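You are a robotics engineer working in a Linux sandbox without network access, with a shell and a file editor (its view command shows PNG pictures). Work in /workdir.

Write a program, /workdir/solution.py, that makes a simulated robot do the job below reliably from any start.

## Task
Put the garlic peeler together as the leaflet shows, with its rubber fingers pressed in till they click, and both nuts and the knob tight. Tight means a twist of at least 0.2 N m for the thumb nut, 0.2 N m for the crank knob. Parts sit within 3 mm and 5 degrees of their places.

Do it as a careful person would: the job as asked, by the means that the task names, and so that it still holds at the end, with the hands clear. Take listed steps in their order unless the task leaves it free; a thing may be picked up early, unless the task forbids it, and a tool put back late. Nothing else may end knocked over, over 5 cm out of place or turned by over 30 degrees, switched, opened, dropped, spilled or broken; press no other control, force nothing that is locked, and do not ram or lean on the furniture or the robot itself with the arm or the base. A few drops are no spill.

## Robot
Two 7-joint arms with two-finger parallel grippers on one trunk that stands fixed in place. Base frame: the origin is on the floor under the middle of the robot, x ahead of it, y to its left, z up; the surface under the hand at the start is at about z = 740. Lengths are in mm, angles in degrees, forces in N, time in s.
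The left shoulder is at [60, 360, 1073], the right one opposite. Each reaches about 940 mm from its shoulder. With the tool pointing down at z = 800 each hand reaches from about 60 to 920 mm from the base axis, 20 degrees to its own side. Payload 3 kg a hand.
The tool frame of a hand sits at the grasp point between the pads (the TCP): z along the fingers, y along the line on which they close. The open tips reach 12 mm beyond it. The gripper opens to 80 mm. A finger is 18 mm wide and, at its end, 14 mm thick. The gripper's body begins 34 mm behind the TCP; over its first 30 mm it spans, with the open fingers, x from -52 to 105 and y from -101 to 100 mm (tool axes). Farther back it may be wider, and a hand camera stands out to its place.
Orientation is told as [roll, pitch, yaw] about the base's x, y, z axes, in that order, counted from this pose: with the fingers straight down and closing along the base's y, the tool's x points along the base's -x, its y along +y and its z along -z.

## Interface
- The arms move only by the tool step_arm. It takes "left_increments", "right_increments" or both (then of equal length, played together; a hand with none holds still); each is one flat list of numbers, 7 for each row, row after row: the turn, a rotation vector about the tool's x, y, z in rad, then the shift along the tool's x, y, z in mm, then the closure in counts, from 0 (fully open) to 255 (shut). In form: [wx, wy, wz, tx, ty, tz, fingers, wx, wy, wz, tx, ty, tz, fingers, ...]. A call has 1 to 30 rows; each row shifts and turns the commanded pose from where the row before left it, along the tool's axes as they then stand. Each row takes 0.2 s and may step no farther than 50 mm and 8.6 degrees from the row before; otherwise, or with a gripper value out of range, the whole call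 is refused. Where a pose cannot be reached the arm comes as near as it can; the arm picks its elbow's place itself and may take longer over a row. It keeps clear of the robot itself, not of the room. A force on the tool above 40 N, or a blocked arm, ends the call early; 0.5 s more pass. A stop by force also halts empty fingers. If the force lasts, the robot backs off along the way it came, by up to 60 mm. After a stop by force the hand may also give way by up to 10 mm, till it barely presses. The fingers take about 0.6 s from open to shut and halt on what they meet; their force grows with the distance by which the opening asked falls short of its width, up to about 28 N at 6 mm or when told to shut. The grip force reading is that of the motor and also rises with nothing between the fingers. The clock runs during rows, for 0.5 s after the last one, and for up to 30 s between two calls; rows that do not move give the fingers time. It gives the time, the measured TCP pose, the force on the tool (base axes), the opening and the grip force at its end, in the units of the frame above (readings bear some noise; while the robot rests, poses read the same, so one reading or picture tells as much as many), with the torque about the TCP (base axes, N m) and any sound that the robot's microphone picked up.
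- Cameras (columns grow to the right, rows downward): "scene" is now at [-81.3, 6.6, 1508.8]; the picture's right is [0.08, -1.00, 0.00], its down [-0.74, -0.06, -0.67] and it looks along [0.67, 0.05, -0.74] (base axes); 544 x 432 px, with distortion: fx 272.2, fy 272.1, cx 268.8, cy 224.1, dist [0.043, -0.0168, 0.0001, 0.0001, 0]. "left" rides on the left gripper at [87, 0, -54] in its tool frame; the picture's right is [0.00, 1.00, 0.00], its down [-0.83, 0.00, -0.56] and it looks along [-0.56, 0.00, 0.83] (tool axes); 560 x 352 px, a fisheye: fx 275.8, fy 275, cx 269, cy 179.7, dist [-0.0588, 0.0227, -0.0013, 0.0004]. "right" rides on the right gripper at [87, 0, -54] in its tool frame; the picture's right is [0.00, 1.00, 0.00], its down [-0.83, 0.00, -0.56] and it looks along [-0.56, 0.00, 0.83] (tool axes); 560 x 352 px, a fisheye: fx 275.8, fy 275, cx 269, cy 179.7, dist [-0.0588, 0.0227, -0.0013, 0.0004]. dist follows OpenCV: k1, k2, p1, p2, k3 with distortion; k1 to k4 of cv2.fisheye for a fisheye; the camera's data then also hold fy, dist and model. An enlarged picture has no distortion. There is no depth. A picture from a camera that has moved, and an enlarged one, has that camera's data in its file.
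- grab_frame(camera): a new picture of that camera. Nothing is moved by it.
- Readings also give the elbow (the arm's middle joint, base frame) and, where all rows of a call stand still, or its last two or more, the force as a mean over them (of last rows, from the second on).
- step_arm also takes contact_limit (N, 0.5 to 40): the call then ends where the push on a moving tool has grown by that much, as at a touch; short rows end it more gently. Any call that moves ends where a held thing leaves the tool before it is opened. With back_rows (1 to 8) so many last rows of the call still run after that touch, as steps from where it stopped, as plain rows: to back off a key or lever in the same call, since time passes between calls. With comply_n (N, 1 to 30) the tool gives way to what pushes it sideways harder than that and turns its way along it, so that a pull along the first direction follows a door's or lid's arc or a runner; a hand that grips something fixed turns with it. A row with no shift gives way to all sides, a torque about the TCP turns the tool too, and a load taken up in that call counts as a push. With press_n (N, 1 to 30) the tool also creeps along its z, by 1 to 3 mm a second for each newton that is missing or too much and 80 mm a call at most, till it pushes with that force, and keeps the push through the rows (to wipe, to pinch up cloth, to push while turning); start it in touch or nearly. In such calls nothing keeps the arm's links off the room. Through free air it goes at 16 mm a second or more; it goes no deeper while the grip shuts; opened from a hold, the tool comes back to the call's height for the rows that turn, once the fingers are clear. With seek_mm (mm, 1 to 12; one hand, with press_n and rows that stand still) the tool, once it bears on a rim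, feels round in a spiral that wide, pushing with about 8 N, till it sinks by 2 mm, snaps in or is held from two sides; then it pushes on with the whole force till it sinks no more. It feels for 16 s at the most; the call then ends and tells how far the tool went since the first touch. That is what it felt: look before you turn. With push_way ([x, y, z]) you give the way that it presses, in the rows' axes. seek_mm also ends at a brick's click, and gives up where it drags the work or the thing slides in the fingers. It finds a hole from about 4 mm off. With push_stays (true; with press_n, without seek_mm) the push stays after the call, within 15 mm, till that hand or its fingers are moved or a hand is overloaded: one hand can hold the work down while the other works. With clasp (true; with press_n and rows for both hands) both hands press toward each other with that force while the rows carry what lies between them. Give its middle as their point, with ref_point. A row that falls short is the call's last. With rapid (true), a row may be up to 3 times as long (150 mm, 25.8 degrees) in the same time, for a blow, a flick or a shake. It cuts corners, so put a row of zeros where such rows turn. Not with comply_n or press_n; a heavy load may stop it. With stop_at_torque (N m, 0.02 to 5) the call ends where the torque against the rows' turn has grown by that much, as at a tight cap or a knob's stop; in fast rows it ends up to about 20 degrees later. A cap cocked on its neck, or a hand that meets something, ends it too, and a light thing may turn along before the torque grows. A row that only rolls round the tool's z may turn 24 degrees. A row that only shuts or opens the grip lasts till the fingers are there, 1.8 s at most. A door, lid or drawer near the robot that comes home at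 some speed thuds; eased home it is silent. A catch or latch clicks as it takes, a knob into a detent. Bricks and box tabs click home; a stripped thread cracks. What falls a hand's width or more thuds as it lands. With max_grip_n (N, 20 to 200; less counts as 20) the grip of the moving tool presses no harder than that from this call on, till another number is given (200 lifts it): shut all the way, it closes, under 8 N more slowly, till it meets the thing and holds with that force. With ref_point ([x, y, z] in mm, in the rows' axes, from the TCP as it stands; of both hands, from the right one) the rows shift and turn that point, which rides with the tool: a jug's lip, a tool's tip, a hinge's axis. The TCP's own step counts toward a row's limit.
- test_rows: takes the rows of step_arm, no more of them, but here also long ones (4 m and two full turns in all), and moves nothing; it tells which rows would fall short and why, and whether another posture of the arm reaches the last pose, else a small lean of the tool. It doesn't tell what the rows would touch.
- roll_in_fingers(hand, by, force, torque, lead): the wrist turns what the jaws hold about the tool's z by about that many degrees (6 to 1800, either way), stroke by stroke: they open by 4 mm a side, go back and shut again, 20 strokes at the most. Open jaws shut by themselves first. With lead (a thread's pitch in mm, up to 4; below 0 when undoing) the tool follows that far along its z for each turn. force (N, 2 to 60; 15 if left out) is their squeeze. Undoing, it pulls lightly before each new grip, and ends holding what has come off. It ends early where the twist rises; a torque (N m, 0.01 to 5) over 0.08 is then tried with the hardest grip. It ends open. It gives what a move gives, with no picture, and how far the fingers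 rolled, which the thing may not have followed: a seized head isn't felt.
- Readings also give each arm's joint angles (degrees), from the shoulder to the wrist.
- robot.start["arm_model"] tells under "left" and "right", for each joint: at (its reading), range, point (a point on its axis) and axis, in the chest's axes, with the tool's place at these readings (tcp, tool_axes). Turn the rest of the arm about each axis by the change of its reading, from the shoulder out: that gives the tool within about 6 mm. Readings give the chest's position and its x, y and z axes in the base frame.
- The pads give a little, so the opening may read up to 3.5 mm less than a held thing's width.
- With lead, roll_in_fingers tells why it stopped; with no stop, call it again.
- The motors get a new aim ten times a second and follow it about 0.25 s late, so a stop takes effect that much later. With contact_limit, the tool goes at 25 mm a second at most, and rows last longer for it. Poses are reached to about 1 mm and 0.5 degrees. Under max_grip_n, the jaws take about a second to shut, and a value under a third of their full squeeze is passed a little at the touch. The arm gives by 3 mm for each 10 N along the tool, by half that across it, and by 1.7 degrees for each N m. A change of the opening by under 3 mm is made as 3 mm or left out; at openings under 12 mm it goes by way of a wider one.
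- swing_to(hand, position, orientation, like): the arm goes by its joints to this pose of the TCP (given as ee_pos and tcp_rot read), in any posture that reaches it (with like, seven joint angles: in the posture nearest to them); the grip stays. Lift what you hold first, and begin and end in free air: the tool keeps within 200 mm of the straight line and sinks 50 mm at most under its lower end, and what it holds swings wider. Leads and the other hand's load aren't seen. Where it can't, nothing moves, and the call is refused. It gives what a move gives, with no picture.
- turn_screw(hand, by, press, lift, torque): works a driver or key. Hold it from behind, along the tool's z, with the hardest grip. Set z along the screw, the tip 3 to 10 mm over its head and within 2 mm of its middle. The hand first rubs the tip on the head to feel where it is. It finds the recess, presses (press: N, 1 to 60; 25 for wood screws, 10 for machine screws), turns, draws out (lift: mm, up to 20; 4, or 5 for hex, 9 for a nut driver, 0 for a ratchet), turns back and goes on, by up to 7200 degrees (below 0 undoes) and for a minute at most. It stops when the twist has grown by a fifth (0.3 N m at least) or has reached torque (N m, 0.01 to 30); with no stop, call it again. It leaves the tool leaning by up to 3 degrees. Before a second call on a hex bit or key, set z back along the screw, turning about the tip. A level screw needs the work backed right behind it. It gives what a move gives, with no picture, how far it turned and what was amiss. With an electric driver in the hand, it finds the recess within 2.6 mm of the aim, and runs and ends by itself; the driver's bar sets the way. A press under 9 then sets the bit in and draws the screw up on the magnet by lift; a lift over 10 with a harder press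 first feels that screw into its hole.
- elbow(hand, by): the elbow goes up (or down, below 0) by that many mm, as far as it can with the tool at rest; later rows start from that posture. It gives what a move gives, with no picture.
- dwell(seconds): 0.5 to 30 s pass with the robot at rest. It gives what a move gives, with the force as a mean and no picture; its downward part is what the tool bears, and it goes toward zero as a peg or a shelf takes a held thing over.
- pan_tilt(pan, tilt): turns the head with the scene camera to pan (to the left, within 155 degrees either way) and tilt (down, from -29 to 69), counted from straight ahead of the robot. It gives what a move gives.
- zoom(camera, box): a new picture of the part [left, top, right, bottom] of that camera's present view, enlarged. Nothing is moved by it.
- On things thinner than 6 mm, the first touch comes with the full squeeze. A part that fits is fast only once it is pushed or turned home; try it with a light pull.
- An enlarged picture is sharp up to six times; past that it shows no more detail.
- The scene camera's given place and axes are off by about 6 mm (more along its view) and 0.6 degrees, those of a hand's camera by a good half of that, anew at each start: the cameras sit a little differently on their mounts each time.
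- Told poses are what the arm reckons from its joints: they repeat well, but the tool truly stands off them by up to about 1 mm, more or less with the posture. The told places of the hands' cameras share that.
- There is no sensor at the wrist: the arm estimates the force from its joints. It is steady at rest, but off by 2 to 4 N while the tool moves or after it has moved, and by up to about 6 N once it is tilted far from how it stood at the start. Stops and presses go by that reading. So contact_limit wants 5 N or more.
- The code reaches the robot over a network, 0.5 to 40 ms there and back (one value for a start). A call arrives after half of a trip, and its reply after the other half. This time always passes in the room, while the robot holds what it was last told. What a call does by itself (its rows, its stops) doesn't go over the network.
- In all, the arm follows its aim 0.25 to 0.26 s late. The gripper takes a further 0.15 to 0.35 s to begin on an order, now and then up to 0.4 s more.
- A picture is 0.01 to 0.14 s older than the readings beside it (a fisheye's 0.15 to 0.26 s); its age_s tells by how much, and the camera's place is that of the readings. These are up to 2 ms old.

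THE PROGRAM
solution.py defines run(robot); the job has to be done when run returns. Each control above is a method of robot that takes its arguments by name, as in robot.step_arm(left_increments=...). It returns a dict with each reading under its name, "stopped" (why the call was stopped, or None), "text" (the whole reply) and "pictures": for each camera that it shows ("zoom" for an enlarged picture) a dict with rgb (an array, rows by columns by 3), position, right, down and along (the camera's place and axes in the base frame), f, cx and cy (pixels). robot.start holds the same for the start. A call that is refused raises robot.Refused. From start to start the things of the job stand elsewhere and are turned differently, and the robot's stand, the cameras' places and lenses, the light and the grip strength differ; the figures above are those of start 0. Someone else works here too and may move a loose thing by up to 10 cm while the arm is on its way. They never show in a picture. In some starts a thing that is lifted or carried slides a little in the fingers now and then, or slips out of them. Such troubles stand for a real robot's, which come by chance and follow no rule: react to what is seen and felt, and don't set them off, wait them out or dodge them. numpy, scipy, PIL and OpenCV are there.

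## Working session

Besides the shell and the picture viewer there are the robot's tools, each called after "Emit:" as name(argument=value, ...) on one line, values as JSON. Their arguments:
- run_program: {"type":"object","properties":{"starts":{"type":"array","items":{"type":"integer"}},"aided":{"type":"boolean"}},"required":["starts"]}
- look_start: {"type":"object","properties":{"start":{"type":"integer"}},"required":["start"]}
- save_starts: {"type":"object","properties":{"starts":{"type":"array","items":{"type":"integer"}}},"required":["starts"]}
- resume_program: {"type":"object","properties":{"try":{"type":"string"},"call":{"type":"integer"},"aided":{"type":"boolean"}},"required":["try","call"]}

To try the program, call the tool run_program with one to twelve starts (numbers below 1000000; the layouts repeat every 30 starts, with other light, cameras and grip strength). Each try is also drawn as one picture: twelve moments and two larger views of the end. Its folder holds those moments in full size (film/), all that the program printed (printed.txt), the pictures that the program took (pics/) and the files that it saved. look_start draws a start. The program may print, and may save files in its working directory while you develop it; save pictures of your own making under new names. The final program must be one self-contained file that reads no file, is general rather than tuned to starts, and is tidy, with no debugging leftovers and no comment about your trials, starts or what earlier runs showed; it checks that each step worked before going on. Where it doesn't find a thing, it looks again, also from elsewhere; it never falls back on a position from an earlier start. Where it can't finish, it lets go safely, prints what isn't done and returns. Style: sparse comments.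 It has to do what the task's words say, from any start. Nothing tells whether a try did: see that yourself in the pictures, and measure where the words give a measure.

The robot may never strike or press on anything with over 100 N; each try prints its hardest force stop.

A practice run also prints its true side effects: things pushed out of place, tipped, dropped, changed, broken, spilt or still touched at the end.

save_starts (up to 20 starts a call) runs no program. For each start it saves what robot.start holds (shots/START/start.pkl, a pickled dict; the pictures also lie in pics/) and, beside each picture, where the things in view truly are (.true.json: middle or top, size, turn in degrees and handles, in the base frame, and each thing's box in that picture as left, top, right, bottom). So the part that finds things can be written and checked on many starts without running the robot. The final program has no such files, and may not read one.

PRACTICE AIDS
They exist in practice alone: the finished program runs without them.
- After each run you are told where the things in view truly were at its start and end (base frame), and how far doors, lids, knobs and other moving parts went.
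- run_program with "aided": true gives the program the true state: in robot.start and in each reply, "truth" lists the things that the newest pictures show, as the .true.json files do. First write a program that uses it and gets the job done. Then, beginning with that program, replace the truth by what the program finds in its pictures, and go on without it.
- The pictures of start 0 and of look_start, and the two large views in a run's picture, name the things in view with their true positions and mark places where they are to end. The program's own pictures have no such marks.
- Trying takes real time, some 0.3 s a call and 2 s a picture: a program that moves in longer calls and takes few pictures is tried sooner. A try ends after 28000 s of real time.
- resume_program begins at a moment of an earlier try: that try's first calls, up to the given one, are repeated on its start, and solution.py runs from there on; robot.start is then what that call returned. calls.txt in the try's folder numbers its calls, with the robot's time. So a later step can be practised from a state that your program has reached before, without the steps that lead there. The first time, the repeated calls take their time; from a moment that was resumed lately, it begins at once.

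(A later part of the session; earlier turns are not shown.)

```bash
cd /workdir; ls; wc -l src/*.py dev/*.py; cat src/a_shapes.py
```

```text
dev
mont.py
pics
runs
shots
solution.py
src
start0
v
  268 src/a_shapes.py
  214 src/b_vision.py
  172 src/c_survey.py
  279 src/d_arm.py
  132 src/e_plan.py
  215 src/f_job.py
  139 src/g_steps.py
   22 dev/e1.py
   33 dev/e2.py
   29 dev/e3.py
   23 dev/e4.py
   11 dev/e5.py
   83 dev/hook.py
   13 dev/mk.py
    7 dev/ov.py
   49 dev/pf.py
   35 dev/pf2.py
   26 dev/truth.py
    9 dev/tv.py
   61 dev/vis0.py
   54 dev/xlib.py
 1874 total
"""Puts the garlic peeler together in the order of its leaflet.

Lengths are in mm and angles in degrees; poses are 4 x 4 matrices in the base frame.
"""
from collections import namedtuple

import cv2
import numpy as np
from scipy.optimize import least_squares
from scipy.spatial import ConvexHull

TABLE = 740.0
UP = np.array([0.0, 0.0, 1.0])
inv = np.linalg.inv
norm = np.linalg.norm


class Trouble(Exception):
    """A step did not work out."""


class Lost(Trouble):
    """A thing is not where it was."""

    def __init__(self, thing, what):
        super().__init__(f'the {thing.kind} {what}')
        self.thing = thing


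# ---------------------------------------------------------------- geometry

def shift(x=0.0, y=0.0, z=0.0):
    T = np.eye(4)
    T[:3, 3] = x, y, z
    return T


def spin(vector):
    T = np.eye(4)
    T[:3, :3] = cv2.Rodrigues(np.radians(np.array(vector, float)))[0]
    return T


def rotation_vector(T):
    return cv2.Rodrigues(T[:3, :3].copy())[0].ravel()


def turn(axis, angle):
    return spin(np.eye(3)['xyz'.index(axis)] * angle)


def flat(x, y, z, yaw=0.0):
    return shift(x, y, z) @ turn('z', yaw)


def apply(T, points):
    return np.asarray(points, float) @ T[:3, :3].T + T[:3, 3]


def bearing(v):
    return np.degrees(np.arctan2(v[1], v[0]))


def wrap(angle, period=360.0):
    return (angle + period / 2) % period - period / 2


def lean(T):
    return np.degrees(np.arccos(np.clip(T[2, 2], -1, 1)))


def angle_between(A, B):
    return np.degrees(norm(rotation_vector(inv(A) @ B)))


def ring(r, z, x=0.0, y=0.0):
    a = np.linspace(0, 2 * np.pi, 12 * int(np.clip(2 + r / 5, 2, 8)), endpoint=False)
    return np.column_stack([x + r * np.cos(a), y + r * np.sin(a), np.full(len(a), z)])


def rosette(outer, inner, z):
    a = np.radians(np.arange(0, 360, 5))
    r = inner + (outer - inner) * (1 + np.cos(6 * a)) / 2
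    return np.column_stack([r * np.cos(a), r * np.sin(a), np.full(len(a), z)])


def star(profile):
    """A six-lobed body as three convex solids, one for each pair of lobes."""
    outlines = [rosette(*row) for row in profile]
    pair = np.r_[-3:4, 33:40]
    return [np.vstack([outline[pair + k] for outline in outlines]) for k in (0, 12, 24)]


def hexagon(across, z):
    a = np.radians(60 * np.arange(6))
    r = across / np.sqrt(3)
    return np.column_stack([r * np.cos(a), r * np.sin(a), np.full(6, z)])


def oblong(hx, hy, z, cut=0.01):
    corner = [(hx, hy - cut), (hx - cut, hy), (cut - hx, hy), (-hx, hy - cut)]
    return np.array([(s * x, s * y, z) for s in (1, -1) for x, y in corner])


def ridges(across, low, high):
    return list(np.stack([hexagon(across, low), hexagon(across, high)], 1))


def stack(*outlines):
    return [np.vstack(pair) for pair in zip(outlines, outlines[1:])]


def lathe(profile, x=0.0):
    return stack(*[ring(r, z, x) for r, z in profile])


def sides(outline):
    return np.stack([outline, np.roll(outline, -1, 0)], 1)


class Shape:
    """What a camera sees of a thing: convex solids for its outline, and sharp edges."""

    def __init__(self, solids=(), edges=(), period=0):
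        self.solids = list(solids)
        self.edges = np.concatenate([sides(e) if len(e) > 2 else [e] for e in edges] + [np.zeros((0, 2, 3))])
        self.points = np.vstack(self.solids + list(edges))
        self.centre = (self.points.min(0) + self.points.max(0)) / 2
        self.radius = norm(self.points - self.centre, axis=1).max()
        self.period = period
        self.faces = [ConvexHull(solid).equations for solid in self.solids if np.ptp(solid[:, 2]) > 0]

    def hides(self, points, eye):
        rays = (eye - points) / norm(eye - points, axis=1)[:, None]
        hidden = np.zeros(len(points), bool)
        for faces in self.faces:
            toward = rays @ faces[:, :3].T + 1e-12
            t = -(points @ faces[:, :3].T + faces[:, 3] + 0.05) / toward
            hidden |= np.where(toward < 0, t, 0).max(1).clip(0) < np.where(toward > 0, t, np.inf).min(1)
        return hidden


# ---------------------------------------------------------------- the parts

POST = 98.0
HANDLE = 65.6
SHAFT_HOLE = 62.0
ROTOR_HOLES = [41.0 * np.array([np.cos(a), np.sin(a)]) for a in np.radians(60 * np.arange(6))]
BLOCK_HOLES = [(x, y) for x in (-70, -30, 10) for y in (-22, 22)]
STUD = [(4, 104), (4, 114.5), (3, 116)]
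CRANK_SIDE = [(-12.5, 6.7), (-6.6, 12.6), (6.6, 12.6), (68.2, 8.6), (76, 3.1)]
CRANK_PLATE = np.array([(x, y, 11.8) for x, y in CRANK_SIDE] + [(x, -y, 11.8) for x, y in CRANK_SIDE[::-1]])
LOBED = star([(14.5, 12.5, 5.8), (14.5, 12.5, 14.7), (13, 11.2, 16)]) + lathe([(13, 4.4), (12.5, 14.7), (11.2, 16)])
RIBS = [(r, z + dz) for z in (14, 20, 26, 32) for r, dz in ((6.1, -2), (7.05, 0), (6.1, 2))]

SHAPES = {
    'base': Shape(sum((lathe([(8, 60), (8, 92), (4, 92)] + STUD, x) for x in (-POST, POST)), []),
                  [oblong(115, 65, 14)] + [ring(r, z, x) for x in (-POST, POST)
                                           for r, z in ((8, 92), (3, 116))], 180),
    'boss': Shape([], [ring(14, 22), ring(11, 25), ring(3.25, 42)]),
    'stud': Shape(lathe(STUD), [ring(3, 116)]),
    'bearing': Shape([], [ring(10.35, 10)]),
    'pan': Shape([], [ring(77, 22), ring(75.8, 22), ring(14.3, 2.5)]),
    'rotor': Shape([], [ring(61, 10), ring(13.9, 34.6), hexagon(12.6, 34.6)]
                   + [ring(4.22, 10, *h) for h in ROTOR_HOLES], 60),
    'finger': Shape(lathe([(2.8, 0), (4, 2), (4, 8), (7.9, 8), (7.9, 11), (6.1, 11)] + RIBS
                          + [(5.8, 38), (3.8, 40)])),
    'shaft': Shape(stack(hexagon(12, 2), hexagon(12, 14)) + lathe([(7, 14), (7, 64)])
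                   + stack(hexagon(11, 64), hexagon(11, 74.3), hexagon(8.6, 75.5))
                   + lathe([(4, 75.5), (4, 86.2), (3, 87.5)]),
                   [ring(7, 64), hexagon(11, 64), hexagon(11, 74.3), hexagon(8.6, 75.5), ring(3, 87.5)]
                   + ridges(11, 64, 74.3) + ridges(12, 2, 14), 60),
    'drum': Shape([], [ring(69.5, 72.5), ring(64.8, 72.5)]),
    'bar': Shape([], [oblong(113.3, 18.7, 10, 3), ring(10.35, 10)]
                 + [ring(4.22, 10, x) for x in (-POST, POST)], 180),
    'nut': Shape(LOBED, [rosette(13, 11.2, 16), rosette(4.3, 3.75, 16)], 60),
    'bush': Shape(lathe([(9.3, 0.5), (10, 1.5), (10, 10), (14, 10), (14, 18)]), [ring(14, 18), ring(8.27, 18)]),
    'crank': Shape(lathe([(9.8, 18.2), (11.3, 38.2), (9, 46.4)], HANDLE) + stack(CRANK_PLATE - 11.5 * UP, CRANK_PLATE),
                   [hexagon(12.6, 12), ring(9, 46.4, HANDLE)] + [CRANK_PLATE[[k - 1, k]] for k in (-1, 0, 1)], 360),
    'knob': Shape(LOBED + lathe([(10.3, 16), (10.3, 17.4), (9.1, 18.5)]), [rosette(13, 11.2, 16), ring(9.1, 18.5)], 60),
    'block': Shape([], [oblong(90, 40, 20, 2.5)] + [ring(4.4, 20, *h) for h in BLOCK_HOLES], 360),
}


def box(hx, hy, low, high, x=0.0):
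    return x, hx, hy, 0.0, 0.0, low, high


def rod(r, low, high, x=0.0, bore=0.0):
    return x, 0.0, 0.0, bore, r, low, high


BODIES = {
    'base': [box(115, 65, 0, 14), rod(14, 14, 25), rod(5, 25, 42)]
            + [rod(r, low, high, x) for x in (-POST, POST) for r, low, high in ((8, 14, 92), (4, 92, 116))],
    'pan': [rod(70, 0, 2.5), rod(74, 2.5, 11, bore=68), rod(77, 11, 22, bore=71)],
    'rotor': [rod(61, 0, 10), rod(14, 10, 35)],
    'finger': [rod(4, 0, 8), rod(7.5, 8, 40)],
    'shaft': [rod(7, 0, 75), rod(4, 75, 88)],
    'drum': [rod(69.5, 0, 72.5, bore=64.8)],
    'bar': [box(113.5, 19, 0, 10)],
    'rails': [box(5, 28, 0, 18, x) for x in (-56, 56)],
    'nut': [rod(14, 0, 16)],
    'bush': [rod(10, 0, 10), rod(14, 10, 18)],
    'crank': [box(44, 12.6, 0, 12, 32), rod(11.5, 12, 48, HANDLE)],
    'knob': [rod(14, 0, 19)],
    'block': [box(90, 40, 0, 20)],
    'leaflet': [box(20, 240, 0, 305, 20)],
}


class Thing:
    """A part or an obstacle where it was last seen."""

    def __init__(self, kind, pose):
        self.kind = kind
        self.shape = SHAPES.get(kind)
        self.body = np.array(BODIES[kind], float)
        self.fitted = False
        self.riders = []
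        self.solids = []
        cloud = []
        for x, hx, hy, bore, r, low, high in self.body:
            outlines = [ring(r, z, x) if r else oblong(hx, hy, z) + (x, 0, 0) for z in (low, high)]
            self.solids += [] if bore else stack(*outlines)
            cloud += [a + t * (b - a) for a, b in sides(outlines[0]) for t in np.arange(0, 1, 8 / norm(b - a))]
            cloud += list(outlines[1])
        self.cloud = np.array(cloud)
        self.radius = norm(self.cloud, axis=1).max()
        self.pose = pose

    @property
    def pose(self):
        return self._pose

    @pose.setter
    def pose(self, T):
        cloud = apply(T, self.cloud)
        self._pose, self.bounds = T, np.array([cloud.min(0) - 1, cloud.max(0) + 1])

    @property
    def place(self):
        return self.pose[:3, 3]

    def move(self, pose):
        for rider in self.riders:
            rider.move(pose @ inv(self.pose) @ rider.pose)
        self.pose = pose

    def distance(self, points):
        px, py, pz = apply(inv(self.pose), points).T[..., None]
        x, hx, hy, bore, r, low, high = self.body.T
        across = np.maximum(corner_distance(np.abs(px - x) - hx, np.abs(py) - hy) - r, bore - np.hypot(px - x, py))
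        return corner_distance(across, np.maximum(low - pz, pz - high)).min(1)


def corner_distance(a, b):
    return np.hypot(np.maximum(a, 0), np.maximum(b, 0)) + np.minimum(np.maximum(a, b), 0)


LYING = shift(z=20) @ turn('y', -92.2)


def resting(kind, x, y, yaw):
    """The pose of a thing as it lies on the table."""
    if kind == 'finger':
        return flat(x, y, TABLE + 7.4, yaw) @ inv(LYING)
    return flat(x, y, TABLE, yaw)
```

```bash
cd /workdir; cat src/b_vision.py
```

```text
# ---------------------------------------------------------------- seeing

def hull_depth(hull, uv):
    """How far pixels lie inside a convex outline."""
    d = np.roll(hull, -1, 0) - hull
    d = d / np.maximum(norm(d, axis=1), 1e-9)[:, None]
    gap = uv[:, None] - hull
    return (d[:, 0] * gap[..., 1] - d[:, 1] * gap[..., 0]).min(1)


def camera_pose(picture):
    T = shift(*picture['position'])
    T[:3, :3] = np.column_stack([picture[k] for k in ('right', 'down', 'along')])
    return T


class Camera:
    def __init__(self, name):
        self.name = name
        self.mount = np.eye(4)


class View:
    """One undistorted picture. `blind` solids hide all they cover, `screens` what lies behind and below."""

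    def __init__(self, picture, camera, blind=(), screens=()):
        self.rgb = np.asarray(picture['rgb'])
        self.camera = camera
        self.told = camera_pose(picture)
        self.f = picture['f']
        self.centre = np.array([picture['cx'], picture['cy']])
        self.image = cv2.GaussianBlur(self.rgb.astype(np.float32), (0, 0), 1.0)
        self.blind = [self.cover(solid) for solid in blind]
        self.screens = [self.cover(solid) for solid in screens]
        self.screens = [cover for cover in self.screens if self.shows(cover[0])]

    @property
    def pose(self):
        return self.told @ self.camera.mount

    def project(self, points, pose=None):
        v = apply(inv(self.pose if pose is None else pose), points)
        return self.f * v[..., :2] / np.maximum(v[..., 2:], 1.0) + self.centre

    def scale(self, point):
        return self.f / max(apply(inv(self.pose), point)[2], 20.0)

    def inside(self, uv, margin=2):
        h, w = self.rgb.shape[:2]
        return ((uv >= margin) & (uv <= (w - 1 - margin, h - 1 - margin))).all(-1)

    def hull(self, points):
        uv = self.project(points)
        k = cv2.convexHull(uv.astype(np.float32), returnPoints=False)[:, 0]
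        return points[k], uv[k]

    def shows(self, hull):
        return (hull.max(0) > 0).all() and (hull.min(0) < self.rgb.shape[1::-1]).all()

    def cover(self, solid):
        depth = apply(inv(self.pose), solid)[:, 2]
        if depth.max() < 20:
            return np.full((3, 2), -99.0), 0.0, 0.0, 0.0
        return self.hull(solid)[1], -0.8 * self.scale(solid.mean(0)), depth.min(), solid[:, 2].max()

    def unhidden(self, points, uv):
        keep = self.inside(uv, 4)
        depth = apply(inv(self.pose), points)[:, 2]
        for hull, margin, _, _ in self.blind:
            keep &= hull_depth(hull, uv) < margin
        for hull, margin, near, top in self.screens:
            behind = keep & (depth > near) & (points[:, 2] < top - 2)
            keep[behind] = hull_depth(hull, uv[behind]) < margin
        return keep

    def outline(self, shape, T, count):
        """Points along the edges that should show, with their pixels and normals."""
        hulls = [self.hull(apply(T, s)) for s in shape.solids]
        lines = np.concatenate([apply(T, shape.edges)] + [sides(h) for h, _ in hulls])
        ends = self.project(lines)
        way = ends[:, 1] - ends[:, 0]
        length = norm(way, axis=1) + 1e-9
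        total = np.cumsum(length)
        at = np.linspace(0, total[-1], 6 * count, endpoint=False)
        k = np.searchsorted(total, at, side='right')
        part = ((at - total[k] + length[k]) / length[k])[:, None]
        points = lines[k, 0] + part * (lines[k, 1] - lines[k, 0])
        uv = self.project(points)
        keep = self.unhidden(points, uv)
        test = keep & (k < len(shape.edges))
        keep[test] = ~shape.hides(apply(inv(T), points[test]), apply(inv(T), self.pose[:3, 3]))
        for _, hull in hulls:
            test = keep & (k >= len(shape.edges))
            keep[test] = hull_depth(hull, uv[test]) < 0.05
        keep = np.flatnonzero(keep)
        keep = keep[::max(1, len(keep) // count)]
        normal = way[k, ::-1] * (1, -1) / length[k, None]
        return points[keep], uv[keep], normal[keep]

    def edge_offsets(self, uv, normal, reach):
        """Distance to the best edge along each normal, and whether there is one."""
        s = np.arange(-reach - 1.5, reach + 1.6, 0.5)
        profile = 0.0
        for side in (-2, 0, 2):
            q = (uv + side * normal[:, ::-1] * (1, -1))[:, None] + s[:, None] * normal[:, None]
            profile = profile + cv2.remap(self.image, q.astype(np.float32), None, cv2.INTER_CUBIC,
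                                          borderMode=cv2.BORDER_REPLICATE) / 3
        g = norm(profile[:, 4:] - profile[:, :-4], axis=2)
        s = s[3:-3]
        peak = (g[:, 1:-1] >= g[:, :-2]) & (g[:, 1:-1] >= g[:, 2:])
        k = np.argmax(peak * np.sqrt(g[:, 1:-1]) * np.exp(-0.5 * (s / reach) ** 2), 1)
        i = np.arange(len(k))
        a, b, c = g[i, k], g[i, k + 1], g[i, k + 2]
        fine = np.clip(0.25 * (a - c) / np.minimum(a - 2 * b + c, -1e-6), -0.5, 0.5)
        return s[k] + fine, peak[i, k] & (b > 2.0 + 0.02 * profile.mean((1, 2)))

    def edge_field(self, blur):
        """Edge direction as a doubled angle, weighted by how clear the edge is."""
        image = np.log(cv2.GaussianBlur(self.image, (0, 0), max(0.5, blur / 2)) + 20)
        gx, gy = cv2.Sobel(image, -1, 1, 0), cv2.Sobel(image, -1, 0, 1)
        xx, yy, xy = (cv2.GaussianBlur((u * v).sum(2), (0, 0), max(0.5, blur * 0.7))
                      for u, v in ((gx, gx), (gy, gy), (gx, gy)))
        power = xx + yy + 8 * np.median(xx + yy)
        return np.pad(np.dstack([(xx - yy) / power, 2 * xy / power]), ((1, 1), (1, 1), (0, 0)))


def nudge(frame, x):
    return frame @ shift(*x[:3]) @ spin(x[3:]) @ inv(frame)


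def search(view, shape, T, frame, span, sweep):
    """Best match within +-span along the frame's x and y and +-sweep about its z."""
    scale = view.scale(apply(T, shape.centre))
    step = max(0.6, shape.radius / 55, span / 22, 1.2 / scale)
    field = view.edge_field(step * scale * 0.6)
    grid = step * np.arange(-np.ceil(span / step), np.ceil(span / step) + 1)
    grid = np.stack(np.meshgrid(grid, grid), -1).reshape(-1, 2)
    arm = norm(apply(inv(frame) @ T, shape.points)[:, :2], axis=1).max()
    best = (-np.inf, T)
    for a in np.linspace(-sweep, sweep, 2 * int(np.radians(sweep) * arm / (1.6 * step)) + 1):
        a = a if sweep * arm > 92 * step else 0.0
        U = nudge(frame, [0, 0, 0, 0, 0, a]) @ T
        points, uv, n = view.outline(shape, U, 110)
        if len(uv) < 20:
            continue
        J = np.stack([view.project(points + frame[:3, i]) - uv for i in (0, 1)])
        q = (uv + np.tensordot(grid, J, 1) + 1.5).astype(int)
        e = field[q[..., 1].clip(0, len(field) - 1), q[..., 0].clip(0, field.shape[1] - 1)]
        score = (e[..., 0] * (n[:, 0] ** 2 - n[:, 1] ** 2) + 2 * e[..., 1] * n[:, 0] * n[:, 1]).mean(1)
        k = np.argmax(score)
        if score[k] > best[0]:
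            best = (score[k], nudge(frame, [*grid[k], 0, 0, 0, 0]) @ U)
    return best[1], step


def refine(views, shape, T, frame, slack, reach):
    """Fits the pose to the edges; slack is the freedom along and about the frame's axes."""
    x = np.zeros(6)
    prior = np.diag(1 / np.square(slack))
    share = 0.0
    for fraction in (1, 1, 0.6, 0.35, 0.2, 0, 0):
        rows, gaps, shown = [], [], 0
        U = nudge(frame, x) @ T
        for view in views:
            points, uv, n = view.outline(shape, U, 260)
            if len(uv) < 20:
                continue
            scale = view.scale(points.mean(0))
            within = max(2.0, 0.25 * scale, fraction * reach * scale)
            gap, ok = view.edge_offsets(uv, n, within)
            J = [((view.project(apply(nudge(frame, d), points)) - uv) * n).sum(1) / 0.01
                 for d in 0.01 * np.eye(6)]
            rows.append(np.transpose(J)[ok] / (0.3 * within))
            gaps.append(gap[ok] / (0.3 * within))
            shown += len(uv)
        if not shown:
            return T, 0.0
        J, gap, dx = np.vstack(rows), np.concatenate(gaps), np.zeros(6)
        for _ in range(6):
            weighted = J.T / (1 + np.square(gap - J @ dx)) * 0.1
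            dx = np.linalg.solve(weighted @ J + prior, weighted @ gap - prior @ x)
        x += dx
        share = np.sum(np.abs(gap - J @ dx) < 1.6) / shown
    return nudge(frame, x) @ T, share


def locate(view, shape, T, span, sweep, slack, frame=None):
    """Pose near T and the share of the thing's edges that were found there."""
    frame = shift(*apply(T, shape.centre)) if frame is None else frame
    U, step = search(view, shape, T, frame, span, sweep)
    return refine([view], shape, U, frame, slack, 2 * step)


def calibrate(camera, sightings, known=None):
    """Finds the mount's error from poses seen: of one resting thing, or of things with known poses."""
    seen = [(view, shape.points[::4], view.project(apply(T, shape.points[::4])),
             view.scale(T[:3, 3])) for view, shape, T in sightings]
    first = sightings[0][2]
    spread = (4, 4, 6, 0.5, 0.5, 0.5, 30, 30, 0.4, 10)

    def pose(x):
        return flat(first[0, 3] + x[6], first[1, 3] + x[7], TABLE + x[8], bearing(first[:, 0]) + x[9])

    def misfit(x):
        mount = shift(*x[:3]) @ spin(x[3:6])
        gaps = [((view.project(apply(T, points), view.told @ mount) - uv) / scale).ravel() * 8 / np.sqrt(len(uv))
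                for (view, points, uv, scale), T in zip(seen, known or [pose(x)] * len(seen))]
        return np.concatenate(gaps + [x / spread])

    found = least_squares(misfit, np.zeros(10))
    camera.mount = shift(*found.x[:3]) @ spin(found.x[3:6])
    return norm(found.fun[:-10]) / np.sqrt(len(seen)) / 8, pose(found.x)
```

```bash
cd /workdir; cat src/c_survey.py src/d_arm.py
```

```text
# ---------------------------------------------------------------- finding things on the table

TABLE_TOP = (3.0, 3.0, 0.3, 0.01, 0.01, 10.0)
# colours, the height at which they show, and the patch they make: half length, half width, radius, bore
PATCHES = {
    'base': (('red',), 8, 115, 70, 0, 0),
    'bar': (('red',), 17, 113, 23, 0, 0),
    'block': (('wood',), 12, 90, 45, 0, 0),
    'rotor': (('white',), 8, 0, 0, 62, 0),
    'pan': (('grey',), 22, 0, 0, 77, 0),
    'drum': (('blue',), 70, 0, 0, 70, 63),
    'finger': (('orange',), 7, 12, 0, 7.5, 0),
    'knob': (('yellow',), 10, 0, 0, 15, 0),
    'bush': (('brass',), 11, 0, 0, 15, 0),
    'nut': (('black',), 8, 0, 0, 14, 0),
    'crank': (('wood',), 30, 0, 0, 12, 0),
}


def tones(image):
    """Logarithmic brightness, redness and blueness."""
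    r, g, b = np.moveaxis(np.log(image + 4), -1, 0)
    return np.stack([g, r - g, b - g], -1)


def table_tone(views):
    seen = np.vstack([tones(view.image[::6, ::6]).reshape(-1, 3) for view in views])
    green = -seen[:, 1] - seen[:, 2]
    green[(seen[:, 1] > 0) | (seen[:, 2] > 0.06)] = -1
    return np.median(seen[green >= min(0.2, np.percentile(green, 90))], 0)


def colour_masks(image, table):
    light, red, blue = np.moveaxis(tones(image) - table, -1, 0)
    plain = (red > 0.11) & (red < 0.33) & (blue > -0.08) & (blue < 0.3)
    golden = (red > 0.15) & (red < 0.56) & (blue < -0.55)
    return {
        'table': (np.abs(red) < 0.1) & (np.abs(blue) < 0.1) & (light > -0.55),
        'white': plain & (light > 0.12),
        'grey': plain & (light <= 0.12) & (light > -0.72),
        'black': (light <= -0.72) & (red > 0.05) & (red < 0.33) & (blue > -0.05),
        'red': (red > 0.8) & (blue > -0.2),
        'orange': (red > 0.63) & (blue < -0.3),
        'wood': (red > 0.36) & (red <= 0.63) & (blue < -0.14) & (blue > -0.45),
        'yellow': golden & (light > -0.15),
        'brass': golden & (light <= 0.05),
        'blue': (red < -0.2) & (blue > 0.35),
    }


class Chart:
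    """The colours of several views, laid out on the table as seen from above."""
    STEP, FAR, LEFT, SIZE = 2.0, 1060.0, 800.0, (800, 470)

    def __init__(self, views):
        self.views = views
        tone = table_tone(views)
        self.masks = [colour_masks(view.image, tone) for view in views]
        for view, masks in zip(views, self.masks):
            for cover in view.blind:
                self.blank(masks, cover[0], masks, 12)
        self.bare = self.level(['table'], 0) > 0.5
        wide = cv2.findNonZero(cv2.morphologyEx(self.bare.astype(np.uint8), cv2.MORPH_OPEN, np.ones((21, 21))))
        self.table = np.zeros(self.SIZE[::-1], np.uint8)
        if wide is not None:
            cv2.fillConvexPoly(self.table, cv2.convexHull(wide), 1)

    @staticmethod
    def blank(masks, hull, colours, margin):
        area = np.zeros(masks['table'].shape, np.uint8)
        corners = hull.round().clip(-3000, 3000).astype(np.int32)
        cv2.fillConvexPoly(area, corners, 1)
        cv2.polylines(area, [corners], True, 1, int(2 * margin + 1))
        for colour in colours:
            masks[colour] &= area == 0

    def points(self, cells, height):
        cells = np.asarray(cells, float)
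        return np.stack(np.broadcast_arrays(self.FAR - self.STEP * cells[..., 1],
                                            self.LEFT - self.STEP * cells[..., 0], TABLE + height), -1)

    def on_table(self, points):
        cells = ((self.FAR, self.LEFT) - points[:, :2]) / self.STEP
        return self.table[tuple(cells.clip(0, np.subtract(self.table.shape, 1)).astype(int).T)].all()

    def level(self, colours, height):
        origin, across, down = self.points([(0, 0), (1, 0), (0, 1)], height)
        out = np.zeros(self.SIZE[::-1], np.float32)
        for view, masks in zip(self.views, self.masks):
            K = np.array([[view.f, 0, view.centre[0]], [0, view.f, view.centre[1]], [0, 0, 1]])
            H = K @ view.pose[:3, :3].T @ np.column_stack([across - origin, down - origin, origin - view.pose[:3, 3]])
            mask = cv2.blur(np.any([masks[c] for c in colours], 0).astype(np.float32), (3, 3))
            out = np.maximum(out, cv2.warpPerspective(mask, H, self.SIZE, flags=cv2.WARP_INVERSE_MAP | 1))
        return out

    def erase(self, thing, spare=()):
        margin = 14 if thing.kind == 'leaflet' else 3
        for view, masks in zip(self.views, self.masks):
            for solid in thing.solids if thing.kind in ('base', 'leaflet') else [thing.cloud]:
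                hull, _, near, _ = view.cover(apply(thing.pose, solid))
                if near > 20 and view.shows(hull):
                    self.blank(masks, hull, set(masks) - set(spare), margin * view.scale(thing.place))

    def leaflet(self):
        """The leaflet stands on the long near edge of the biggest white patch at the back."""
        white = cv2.morphologyEx(self.level(['white', 'grey'], 1), cv2.MORPH_OPEN, np.ones((2, 2)))
        white = cv2.morphologyEx(white * cv2.dilate(self.level(['white'], 1), np.ones((9, 9))), cv2.MORPH_CLOSE,
                                 np.ones((5, 5)))
        white = cv2.morphologyEx(white, cv2.MORPH_OPEN, np.ones((13, 13)))
        patches = cv2.findContours((white > 0.5).astype(np.uint8), cv2.RETR_EXTERNAL, cv2.CHAIN_APPROX_SIMPLE)[0]
        for patch in sorted(patches, key=cv2.contourArea, reverse=True):
            corners = self.points(cv2.approxPolyDP(cv2.convexHull(patch), 4, True)[:, 0], 0)
            edges = [(a, b) for a, b in sides(corners) if abs(b[1] - a[1]) > 200]
            if edges and corners[:, 0].min() > 500:
                a, b = min(edges, key=lambda edge: edge[0][0] + edge[1][0])
                return Thing('leaflet', flat(*(a + b) / 2, wrap(bearing(b - a) + 90, 180)) @ turn('y', 28))
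        return None

    def peak(self, kind):
        """Where the colours fill the kind's patch best, and how well."""
        colours, height, hx, hy, r, bore = PATCHES[kind]
        mask = self.level(colours, height)
        half = int((np.hypot(hx, hy) + r + 12) / self.STEP)
        x, y = -self.STEP * np.mgrid[-half:half + 1, -half:half + 1]
        best = (0.0, np.zeros(3), 0.0)
        for yaw in np.arange(0, 180 if hx else 1, 6):
            c, s = np.cos(np.radians(yaw)), np.sin(np.radians(yaw))
            d = corner_distance(np.abs(c * x + s * y) - hx, np.abs(c * y - s * x) - hy) - r
            d = np.maximum(d, bore - np.hypot(x, y)) if bore else d
            patch, band = d <= 0, (d > 3) & (d < 10)
            score = cv2.filter2D(mask, -1, patch / patch.sum() - 0.7 * band / band.sum(), borderType=0)
            _, top, _, cell = cv2.minMaxLoc(score * cv2.erode(self.table, np.ones((7, 7))))
            best = max(best, (top, self.points(cell, 0), yaw), key=lambda b: b[0])
        return best

    def clearest(self, point):
        def off_centre(view):
            size = np.array(view.rgb.shape[1::-1])
            uv = view.project(point[None])
            return np.abs(uv / size - 0.5).max() + 1 - view.unhidden(point[None], uv)[0]
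        return min(self.views, key=off_centre)

    def find(self, kind):
        """The best likeness of this kind that is not yet accounted for."""
        fill, (x, y, _), yaw = self.peak(kind)
        if fill < (0.2 if kind == 'finger' else 0.4):
            return None
        shape, fits = SHAPES[kind], []
        sweep = {60: 30, 360: 180}.get(shape.period, 7) if PATCHES[kind][2] == 0 else 7
        for a in (0, 180) if kind in ('finger', 'block') else (0,):
            T = resting(kind, x, y, yaw + a) @ shift(-HANDLE * (kind == 'crank'), 0, 12 * (kind == 'bar'))
            view = self.clearest(np.array([x, y, TABLE + 10]))
            fits.append(locate(view, shape, T, 9, sweep, TABLE_TOP, shift(x, y, TABLE)))
        thing = Thing(kind, max(fits, key=lambda fit: fit[1])[0])
        self.account(thing)
        return thing

    def account(self, thing):
        small = ['orange', 'yellow', 'brass'] if thing.radius > 50 and not thing.fitted else []
        for part in [thing] + belongings(thing):
            self.erase(part, small + ['black'] * (thing.kind == 'drum'))


def belongings(thing):
    """What stands with a thing as it is laid out."""
    if thing.kind == 'block':
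        return [Thing('shaft', thing.pose @ flat(SHAFT_HOLE, 0, 5.3))]
    if thing.kind == 'bar' and not thing.fitted:
        return [Thing('rails', thing.pose @ shift(z=-12))]
    return []


# ---------------------------------------------------------------- moving

def facing(yaw, pitch=0.0, roll=0.0):
    return turn('z', yaw) @ turn('y', pitch) @ turn('x', roll) @ np.diag([-1.0, 1.0, -1.0, 1.0])


def crust(low, high, step):
    axes = [np.linspace(a, b, int((b - a) / step) + 2) for a, b in zip(low, high)]
    grid = np.stack(np.meshgrid(*axes), -1).reshape(-1, 3)
    return grid[((grid == low) | (grid == high)).any(1)]


PALM = np.vstack([crust((-22, -101, -64), (22, 101, -34), 7), crust((-32, -101, -100), (32, 101, -64), 9),
                  crust((-53, -19, -88), (-22, 19, -42), 7), crust((22, -24, -90), (105, 24, -34), 7),
                  crust((-50, -95, -160), (50, 95, -100), 14), crust((-60, -60, -300), (60, 60, -160), 25)])
PALM_IN_VIEW = oblong(200, 100, 50) + (0, 137, 0)
JAW = np.vstack([crust((-9, 0, -8), (9, 14, 12), 4), crust((-10.5, 0, -34), (10.5, 24, -12), 5)])


def jaws(opening):
    return [(JAW + (0, opening / 2, 0)) * (1, side, 1) for side in (1, -1)]


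class Cell:
    """The robot and what is known of the table before it."""

    def __init__(self, robot):
        self.robot = robot
        self.reading = robot.start
        self.things = []
        self.shunned = []
        self.scene = Camera('scene')
        self.arms = [Arm(self, 'left'), Arm(self, 'right')]

    def call(self, control, **arguments):
        self.reading = getattr(self.robot, control)(**arguments)
        return self.reading

    def zoom(self, camera, low, high):
        reply = self.robot.zoom(camera=camera.name, box=[float(v) for v in (*low, *high)])
        return reply['pictures']['zoom']

    def all(self, kind):
        return [thing for thing in self.things if thing.kind == kind]

    def gap(self, points, ignore=()):
        """The distance from the points to the nearest thing, up to 30."""
        gap = 30.0
        low, high = points.min(0), points.max(0)
        for thing in self.things:
            first, last = thing.bounds + [[-max(gap, 0)], [max(gap, 0)]]
            if thing not in ignore and (low < last).all() and (high > first).all():
                near = points[((points > first) & (points < last)).all(1)]
                gap = min(gap, thing.distance(near).min()) if len(near) else gap
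        return gap

    def clearance(self, tool, opening, ignore=()):
        palm, tips = apply(tool, PALM), apply(tool, np.vstack(jaws(opening)))
        if tips[:, 2].min() < TABLE + 0.5:
            return -1.0
        return min(self.gap(palm, ignore) - 2, palm[:, 2].min() - TABLE, self.gap(tips, ignore))


class Arm:
    def __init__(self, cell, side):
        self.cell, self.side = cell, side
        self.sign = 1 if side == 'left' else -1
        start = cell.robot.start
        model = start['arm_model'][side]
        self.lens = start['pictures'][side]
        self.camera = Camera(side)
        self.eyes = [inv(self.pose) @ camera_pose(self.lens)]
        self.zero, self.limits, self.axes = (np.array(model[k], float) for k in ('at', 'range', 'axis'))
        self.pivots = np.array(model['point']) + start['chest position']
        self.home = self.aim = self.pose
        self.counts = 0
        self.load = self.hold = None
        self.girth = 0.0
        self.parked = False

    def read(self, name):
        return self.cell.reading[f'{self.side}_{name}']

    @property
    def pose(self):
        roll, pitch, yaw = self.read('tcp_rot')
        return shift(*self.read('ee_pos')) @ facing(yaw, pitch, roll)

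    @property
    def width(self):
        return self.read('grip_width')

    @property
    def other(self):
        return self.cell.arms[self.side == 'left']

    @property
    def eye(self):
        return np.mean(self.eyes, 0)

    def coordinates(self, T):
        """Radius and azimuth from the shoulder, height, tilt, and the wrist's twist from mid-range."""
        x, y, _ = T[:3, 3] - self.pivots[0]
        axis = np.cross(T[:3, 2], UP)
        tilt = axis / max(norm(axis), 1e-9) * (180 - lean(T))
        azimuth = bearing((x, y))
        twist = wrap(bearing(-(spin(-tilt) @ T)[:3, 0]) - azimuth + 45 * self.sign)
        return np.array([np.hypot(x, y), azimuth, T[2, 3], tilt[0], tilt[1], twist])

    def from_coordinates(self, c):
        x, y, _ = self.pivots[0] + turn('z', c[1])[:3, 0] * c[0]
        return shift(x, y, c[2]) @ spin([c[3], c[4], 0]) @ facing(c[5] + c[1] - 45 * self.sign)

    def chain(self, q):
        """The tool's pose, the joints' axes and points on them."""
        links = np.array([spin(vector) for vector in self.axes * (q - self.zero)[:, None]])
        links[:, :3, 3] = self.pivots - np.einsum('kij,kj->ki', links[:, :3, :3], self.pivots)
        for k in range(1, 7):
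            links[k] = links[k - 1] @ links[k]
        axes, pivots = np.einsum('kij,nkj->nki', links[:, :3, :3], np.array([self.axes, self.pivots]))
        return links[6] @ self.home, axes, pivots + links[:, :3, 3]

    def strain(self, goal):
        """How near its limits the arm is in a pose: 0 at ease, infinite out of reach."""
        radius, azimuth, _, _, _, twist = self.coordinates(goal)
        if abs(twist) > 155 or norm(apply(goal, (0, 0, -207)) - self.pivots[0]) > 815:
            return np.inf
        q = np.array([-self.sign * azimuth, (radius - 520) / 6, 0, 200 - radius / 6, 0, 55, self.sign * twist - 45])
        weights = np.array([1, 1, 0.1, 1, 1, 1, 1])
        for _ in range(16):
            T, axes, pivots = self.chain(q)
            error = np.concatenate([goal[:3, 3] - T[:3, 3], 200 * rotation_vector(goal @ inv(T))])
            if norm(error) < 1:
                room = np.abs(self.limits.T - q).min(0) - (0, 0, 0, 30, 0, 0, 0) * np.array(q[3] < 90)
                return np.sum(np.square(np.maximum(0, 1 - room / 35))) + 0.2 * (twist / 150) ** 2
            J = np.vstack([np.cross(axes, T[:3, 3] - pivots).T, 200 * axes.T])
            step = np.degrees(weights * (J.T @ np.linalg.solve(J * weights @ J.T + 30 * np.eye(6), error)))
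            q = np.clip(q + step / max(1, np.abs(step).max() / 25), self.limits[:, 0] + 5, self.limits[:, 1] - 5)
        return np.inf

    def play(self, poses, rest=0, **options):
        """Runs through the poses; tells whether it got to the end."""
        self.parked = False
        poses = list(poses)
        poses += [poses[-1] if poses else self.aim] * rest
        for k in range(0, len(poses), 30):
            rows = []
            for T in poses[k:k + 30]:
                step, self.aim = inv(self.aim) @ T, T
                rows += [*rotation_vector(step), *step[:3, 3], self.counts]
            reply = self.cell.call('step_arm', **{self.side + '_increments': [float(v) for v in rows]}, **options)
            if reply['stopped']:
                self.aim = self.pose
            self.check_load()
            if reply['stopped']:
                return False
        return True

    def check_load(self):
        if self.load:
            self.load.pose = self.pose @ self.hold
            if self.width < 0.3 * self.girth - 1.5 or 'left the tool' in (self.cell.reading['stopped'] or ''):
                thing, self.load = self.load, None
                raise Lost(thing, 'slipped out of the fingers')

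    def arc(self, start, goal, stride):
        a, b = self.coordinates(start), self.coordinates(goal)
        d = b - a
        length = np.hypot(norm(d[[0, 2]]), np.radians(d[1]) * max(a[0], b[0]))
        count = int(max(length / stride, np.hypot(norm(d[3:5]), d[1] + d[5]) / 7.5)) + 1
        return [self.from_coordinates(a + d * (k + 1) / count) for k in range(count)]

    def slide(self, way, stride=20.0, rest=2, **options):
        count = int(norm(way) / stride) + 1
        return self.play([shift(*np.multiply(way, (k + 1) / count)) @ self.aim for k in range(count)], rest, **options)

    def glide(self, goal, stride=20.0, rest=3, **options):
        self.aim = self.pose
        return self.play(self.arc(self.aim, goal, stride), rest, **options)

    def trim(self, goal, point=(0, 0, 0)):
        """Works off what the joints' friction leaves of the way to the goal."""
        for limit in (0.35, 0.5, 0.7):
            error = apply(goal, point) - apply(self.pose, point)
            if norm(error[:2]) < limit and abs(error[2]) < 1.2:
                return
            self.slide(error * 0.8)

    def room(self, tool):
        ignore = [self.load] if self.load else []
        gap = self.cell.clearance(tool, self.width, ignore)
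        if self.load:
            points = apply(tool @ self.hold, self.load.cloud)
            gap = min(gap, self.cell.gap(points, ignore), points[:, 2].min() - TABLE)
        return gap

    def travel(self, goal):
        """Goes to the goal by the lowest way that is clear."""
        if abs(self.read('joint angles')[2]) > 35:
            self.cell.call('elbow', hand=self.side, by=400)
        start = self.aim = self.pose
        top = max(start[2, 3], goal[2, 3])
        routes = [[goal]]
        for height in np.arange(top, 1130, 30):
            a, b = shift(z=height - start[2, 3]) @ start, shift(z=height - goal[2, 3]) @ goal
            routes += [[a, b, goal], [a, shift(x=-100) @ a, shift(x=-100) @ b, b, goal]]
        for route in routes:
            legs = list(zip([start] + route, route))
            checked = legs if len(legs) == 1 else legs[1:-1]
            need = min(14, 0.7 * self.room(checked[0][0]), 0.7 * self.room(checked[-1][1]))
            if (need > 6 or len(legs) == 1) and all(self.room(T) > max(need, 3)
                                                    for a, b in checked for T in self.arc(a, b, 20)):
                break
        else:
            raise Trouble(f'the {self.side} arm has no clear way')
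        path = []
        for a, b in legs:
            if norm(a - b) > 0.01:
                path += self.arc(a, b, 36 if self.load else 46) + [b]
        if not self.play(path, 3):
            raise Trouble(f'the {self.side} arm was stopped on its way: {self.cell.reading["stopped"]}')
        for attempt in range(3):
            if norm(self.pose[:3, 3] - goal[:3, 3]) < 3 and angle_between(self.pose, goal) < 1.5:
                return
            self.glide(goal)
        raise Trouble(f'the {self.side} arm falls short')

    def park(self):
        if not self.parked:
            self.travel(shift(250, 700 * self.sign, 1100) @ facing(30 * self.sign))
            self.parked = True

    def open(self, opening, wait=True):
        self.load = None
        self.counts = int(round(255 * (1 - max(opening, 14) / 80)))
        if wait:
            self.play([], 1)

    def shut(self):
        self.counts = 255
        self.play([], 1)
        self.play([], 2)
        self.girth = self.width

    def view(self, picture, tool, subject):
        blind = [apply(tool, jaw) for jaw in jaws(self.width)] + [apply(tool @ self.eye, PALM_IN_VIEW)]
        if self.load and self.load is not subject:
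            blind += [apply(tool @ self.hold, solid) for solid in self.load.solids]
        if not self.other.parked:
            blind += [apply(self.other.pose, jaw) for jaw in jaws(self.other.width)]
        screens = [apply(thing.pose, solid) for thing in self.cell.things for solid in thing.solids
                   if thing not in (subject, self.load) and thing.kind != 'leaflet' and subject is not self.load]
        return View(picture, self.camera, blind, screens)

    def preview(self, tool, subject):
        right, down, along, position = (tool @ self.eye)[:3].T
        picture = dict(rgb=np.zeros((70, 130, 3)), position=position, right=right, down=down, along=along,
                       f=44.0, cx=65.0, cy=35.0)
        return self.view(picture, tool, subject)

    def look(self, points, margin, subject):
        """An enlarged picture of the points."""
        lens = self.lens
        v = apply(inv(self.pose @ self.eye), points)
        r = np.maximum(norm(v[:, :2], axis=1), 1e-6)
        theta = np.minimum(np.arctan2(r, v[:, 2]), 1.3)
        bent = theta * np.polyval([*lens['dist'][::-1], 1], theta ** 2)
        uv = (lens['cx'], lens['cy']) + lens['f'] * v[:, :2] * (bent / r)[:, None]
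        size = np.array(lens['rgb'].shape[1::-1])
        uv = np.clip(uv, (50, 0), size - (50, 0))
        half = max(47, np.ptp(uv, axis=0).max() / 2 + margin * lens['f'] / norm(v, axis=1).mean())
        half = np.minimum(half, size / 2 - (50, 0))
        middle = np.clip((uv.min(0) + uv.max(0)) / 2, half, size - half)
        picture = self.cell.zoom(self.camera, middle - half, middle + half)
        self.eyes.append(inv(self.pose) @ camera_pose(picture))
        tool = camera_pose(picture) @ inv(self.eye)
        return self.view(picture, tool, subject), tool
```

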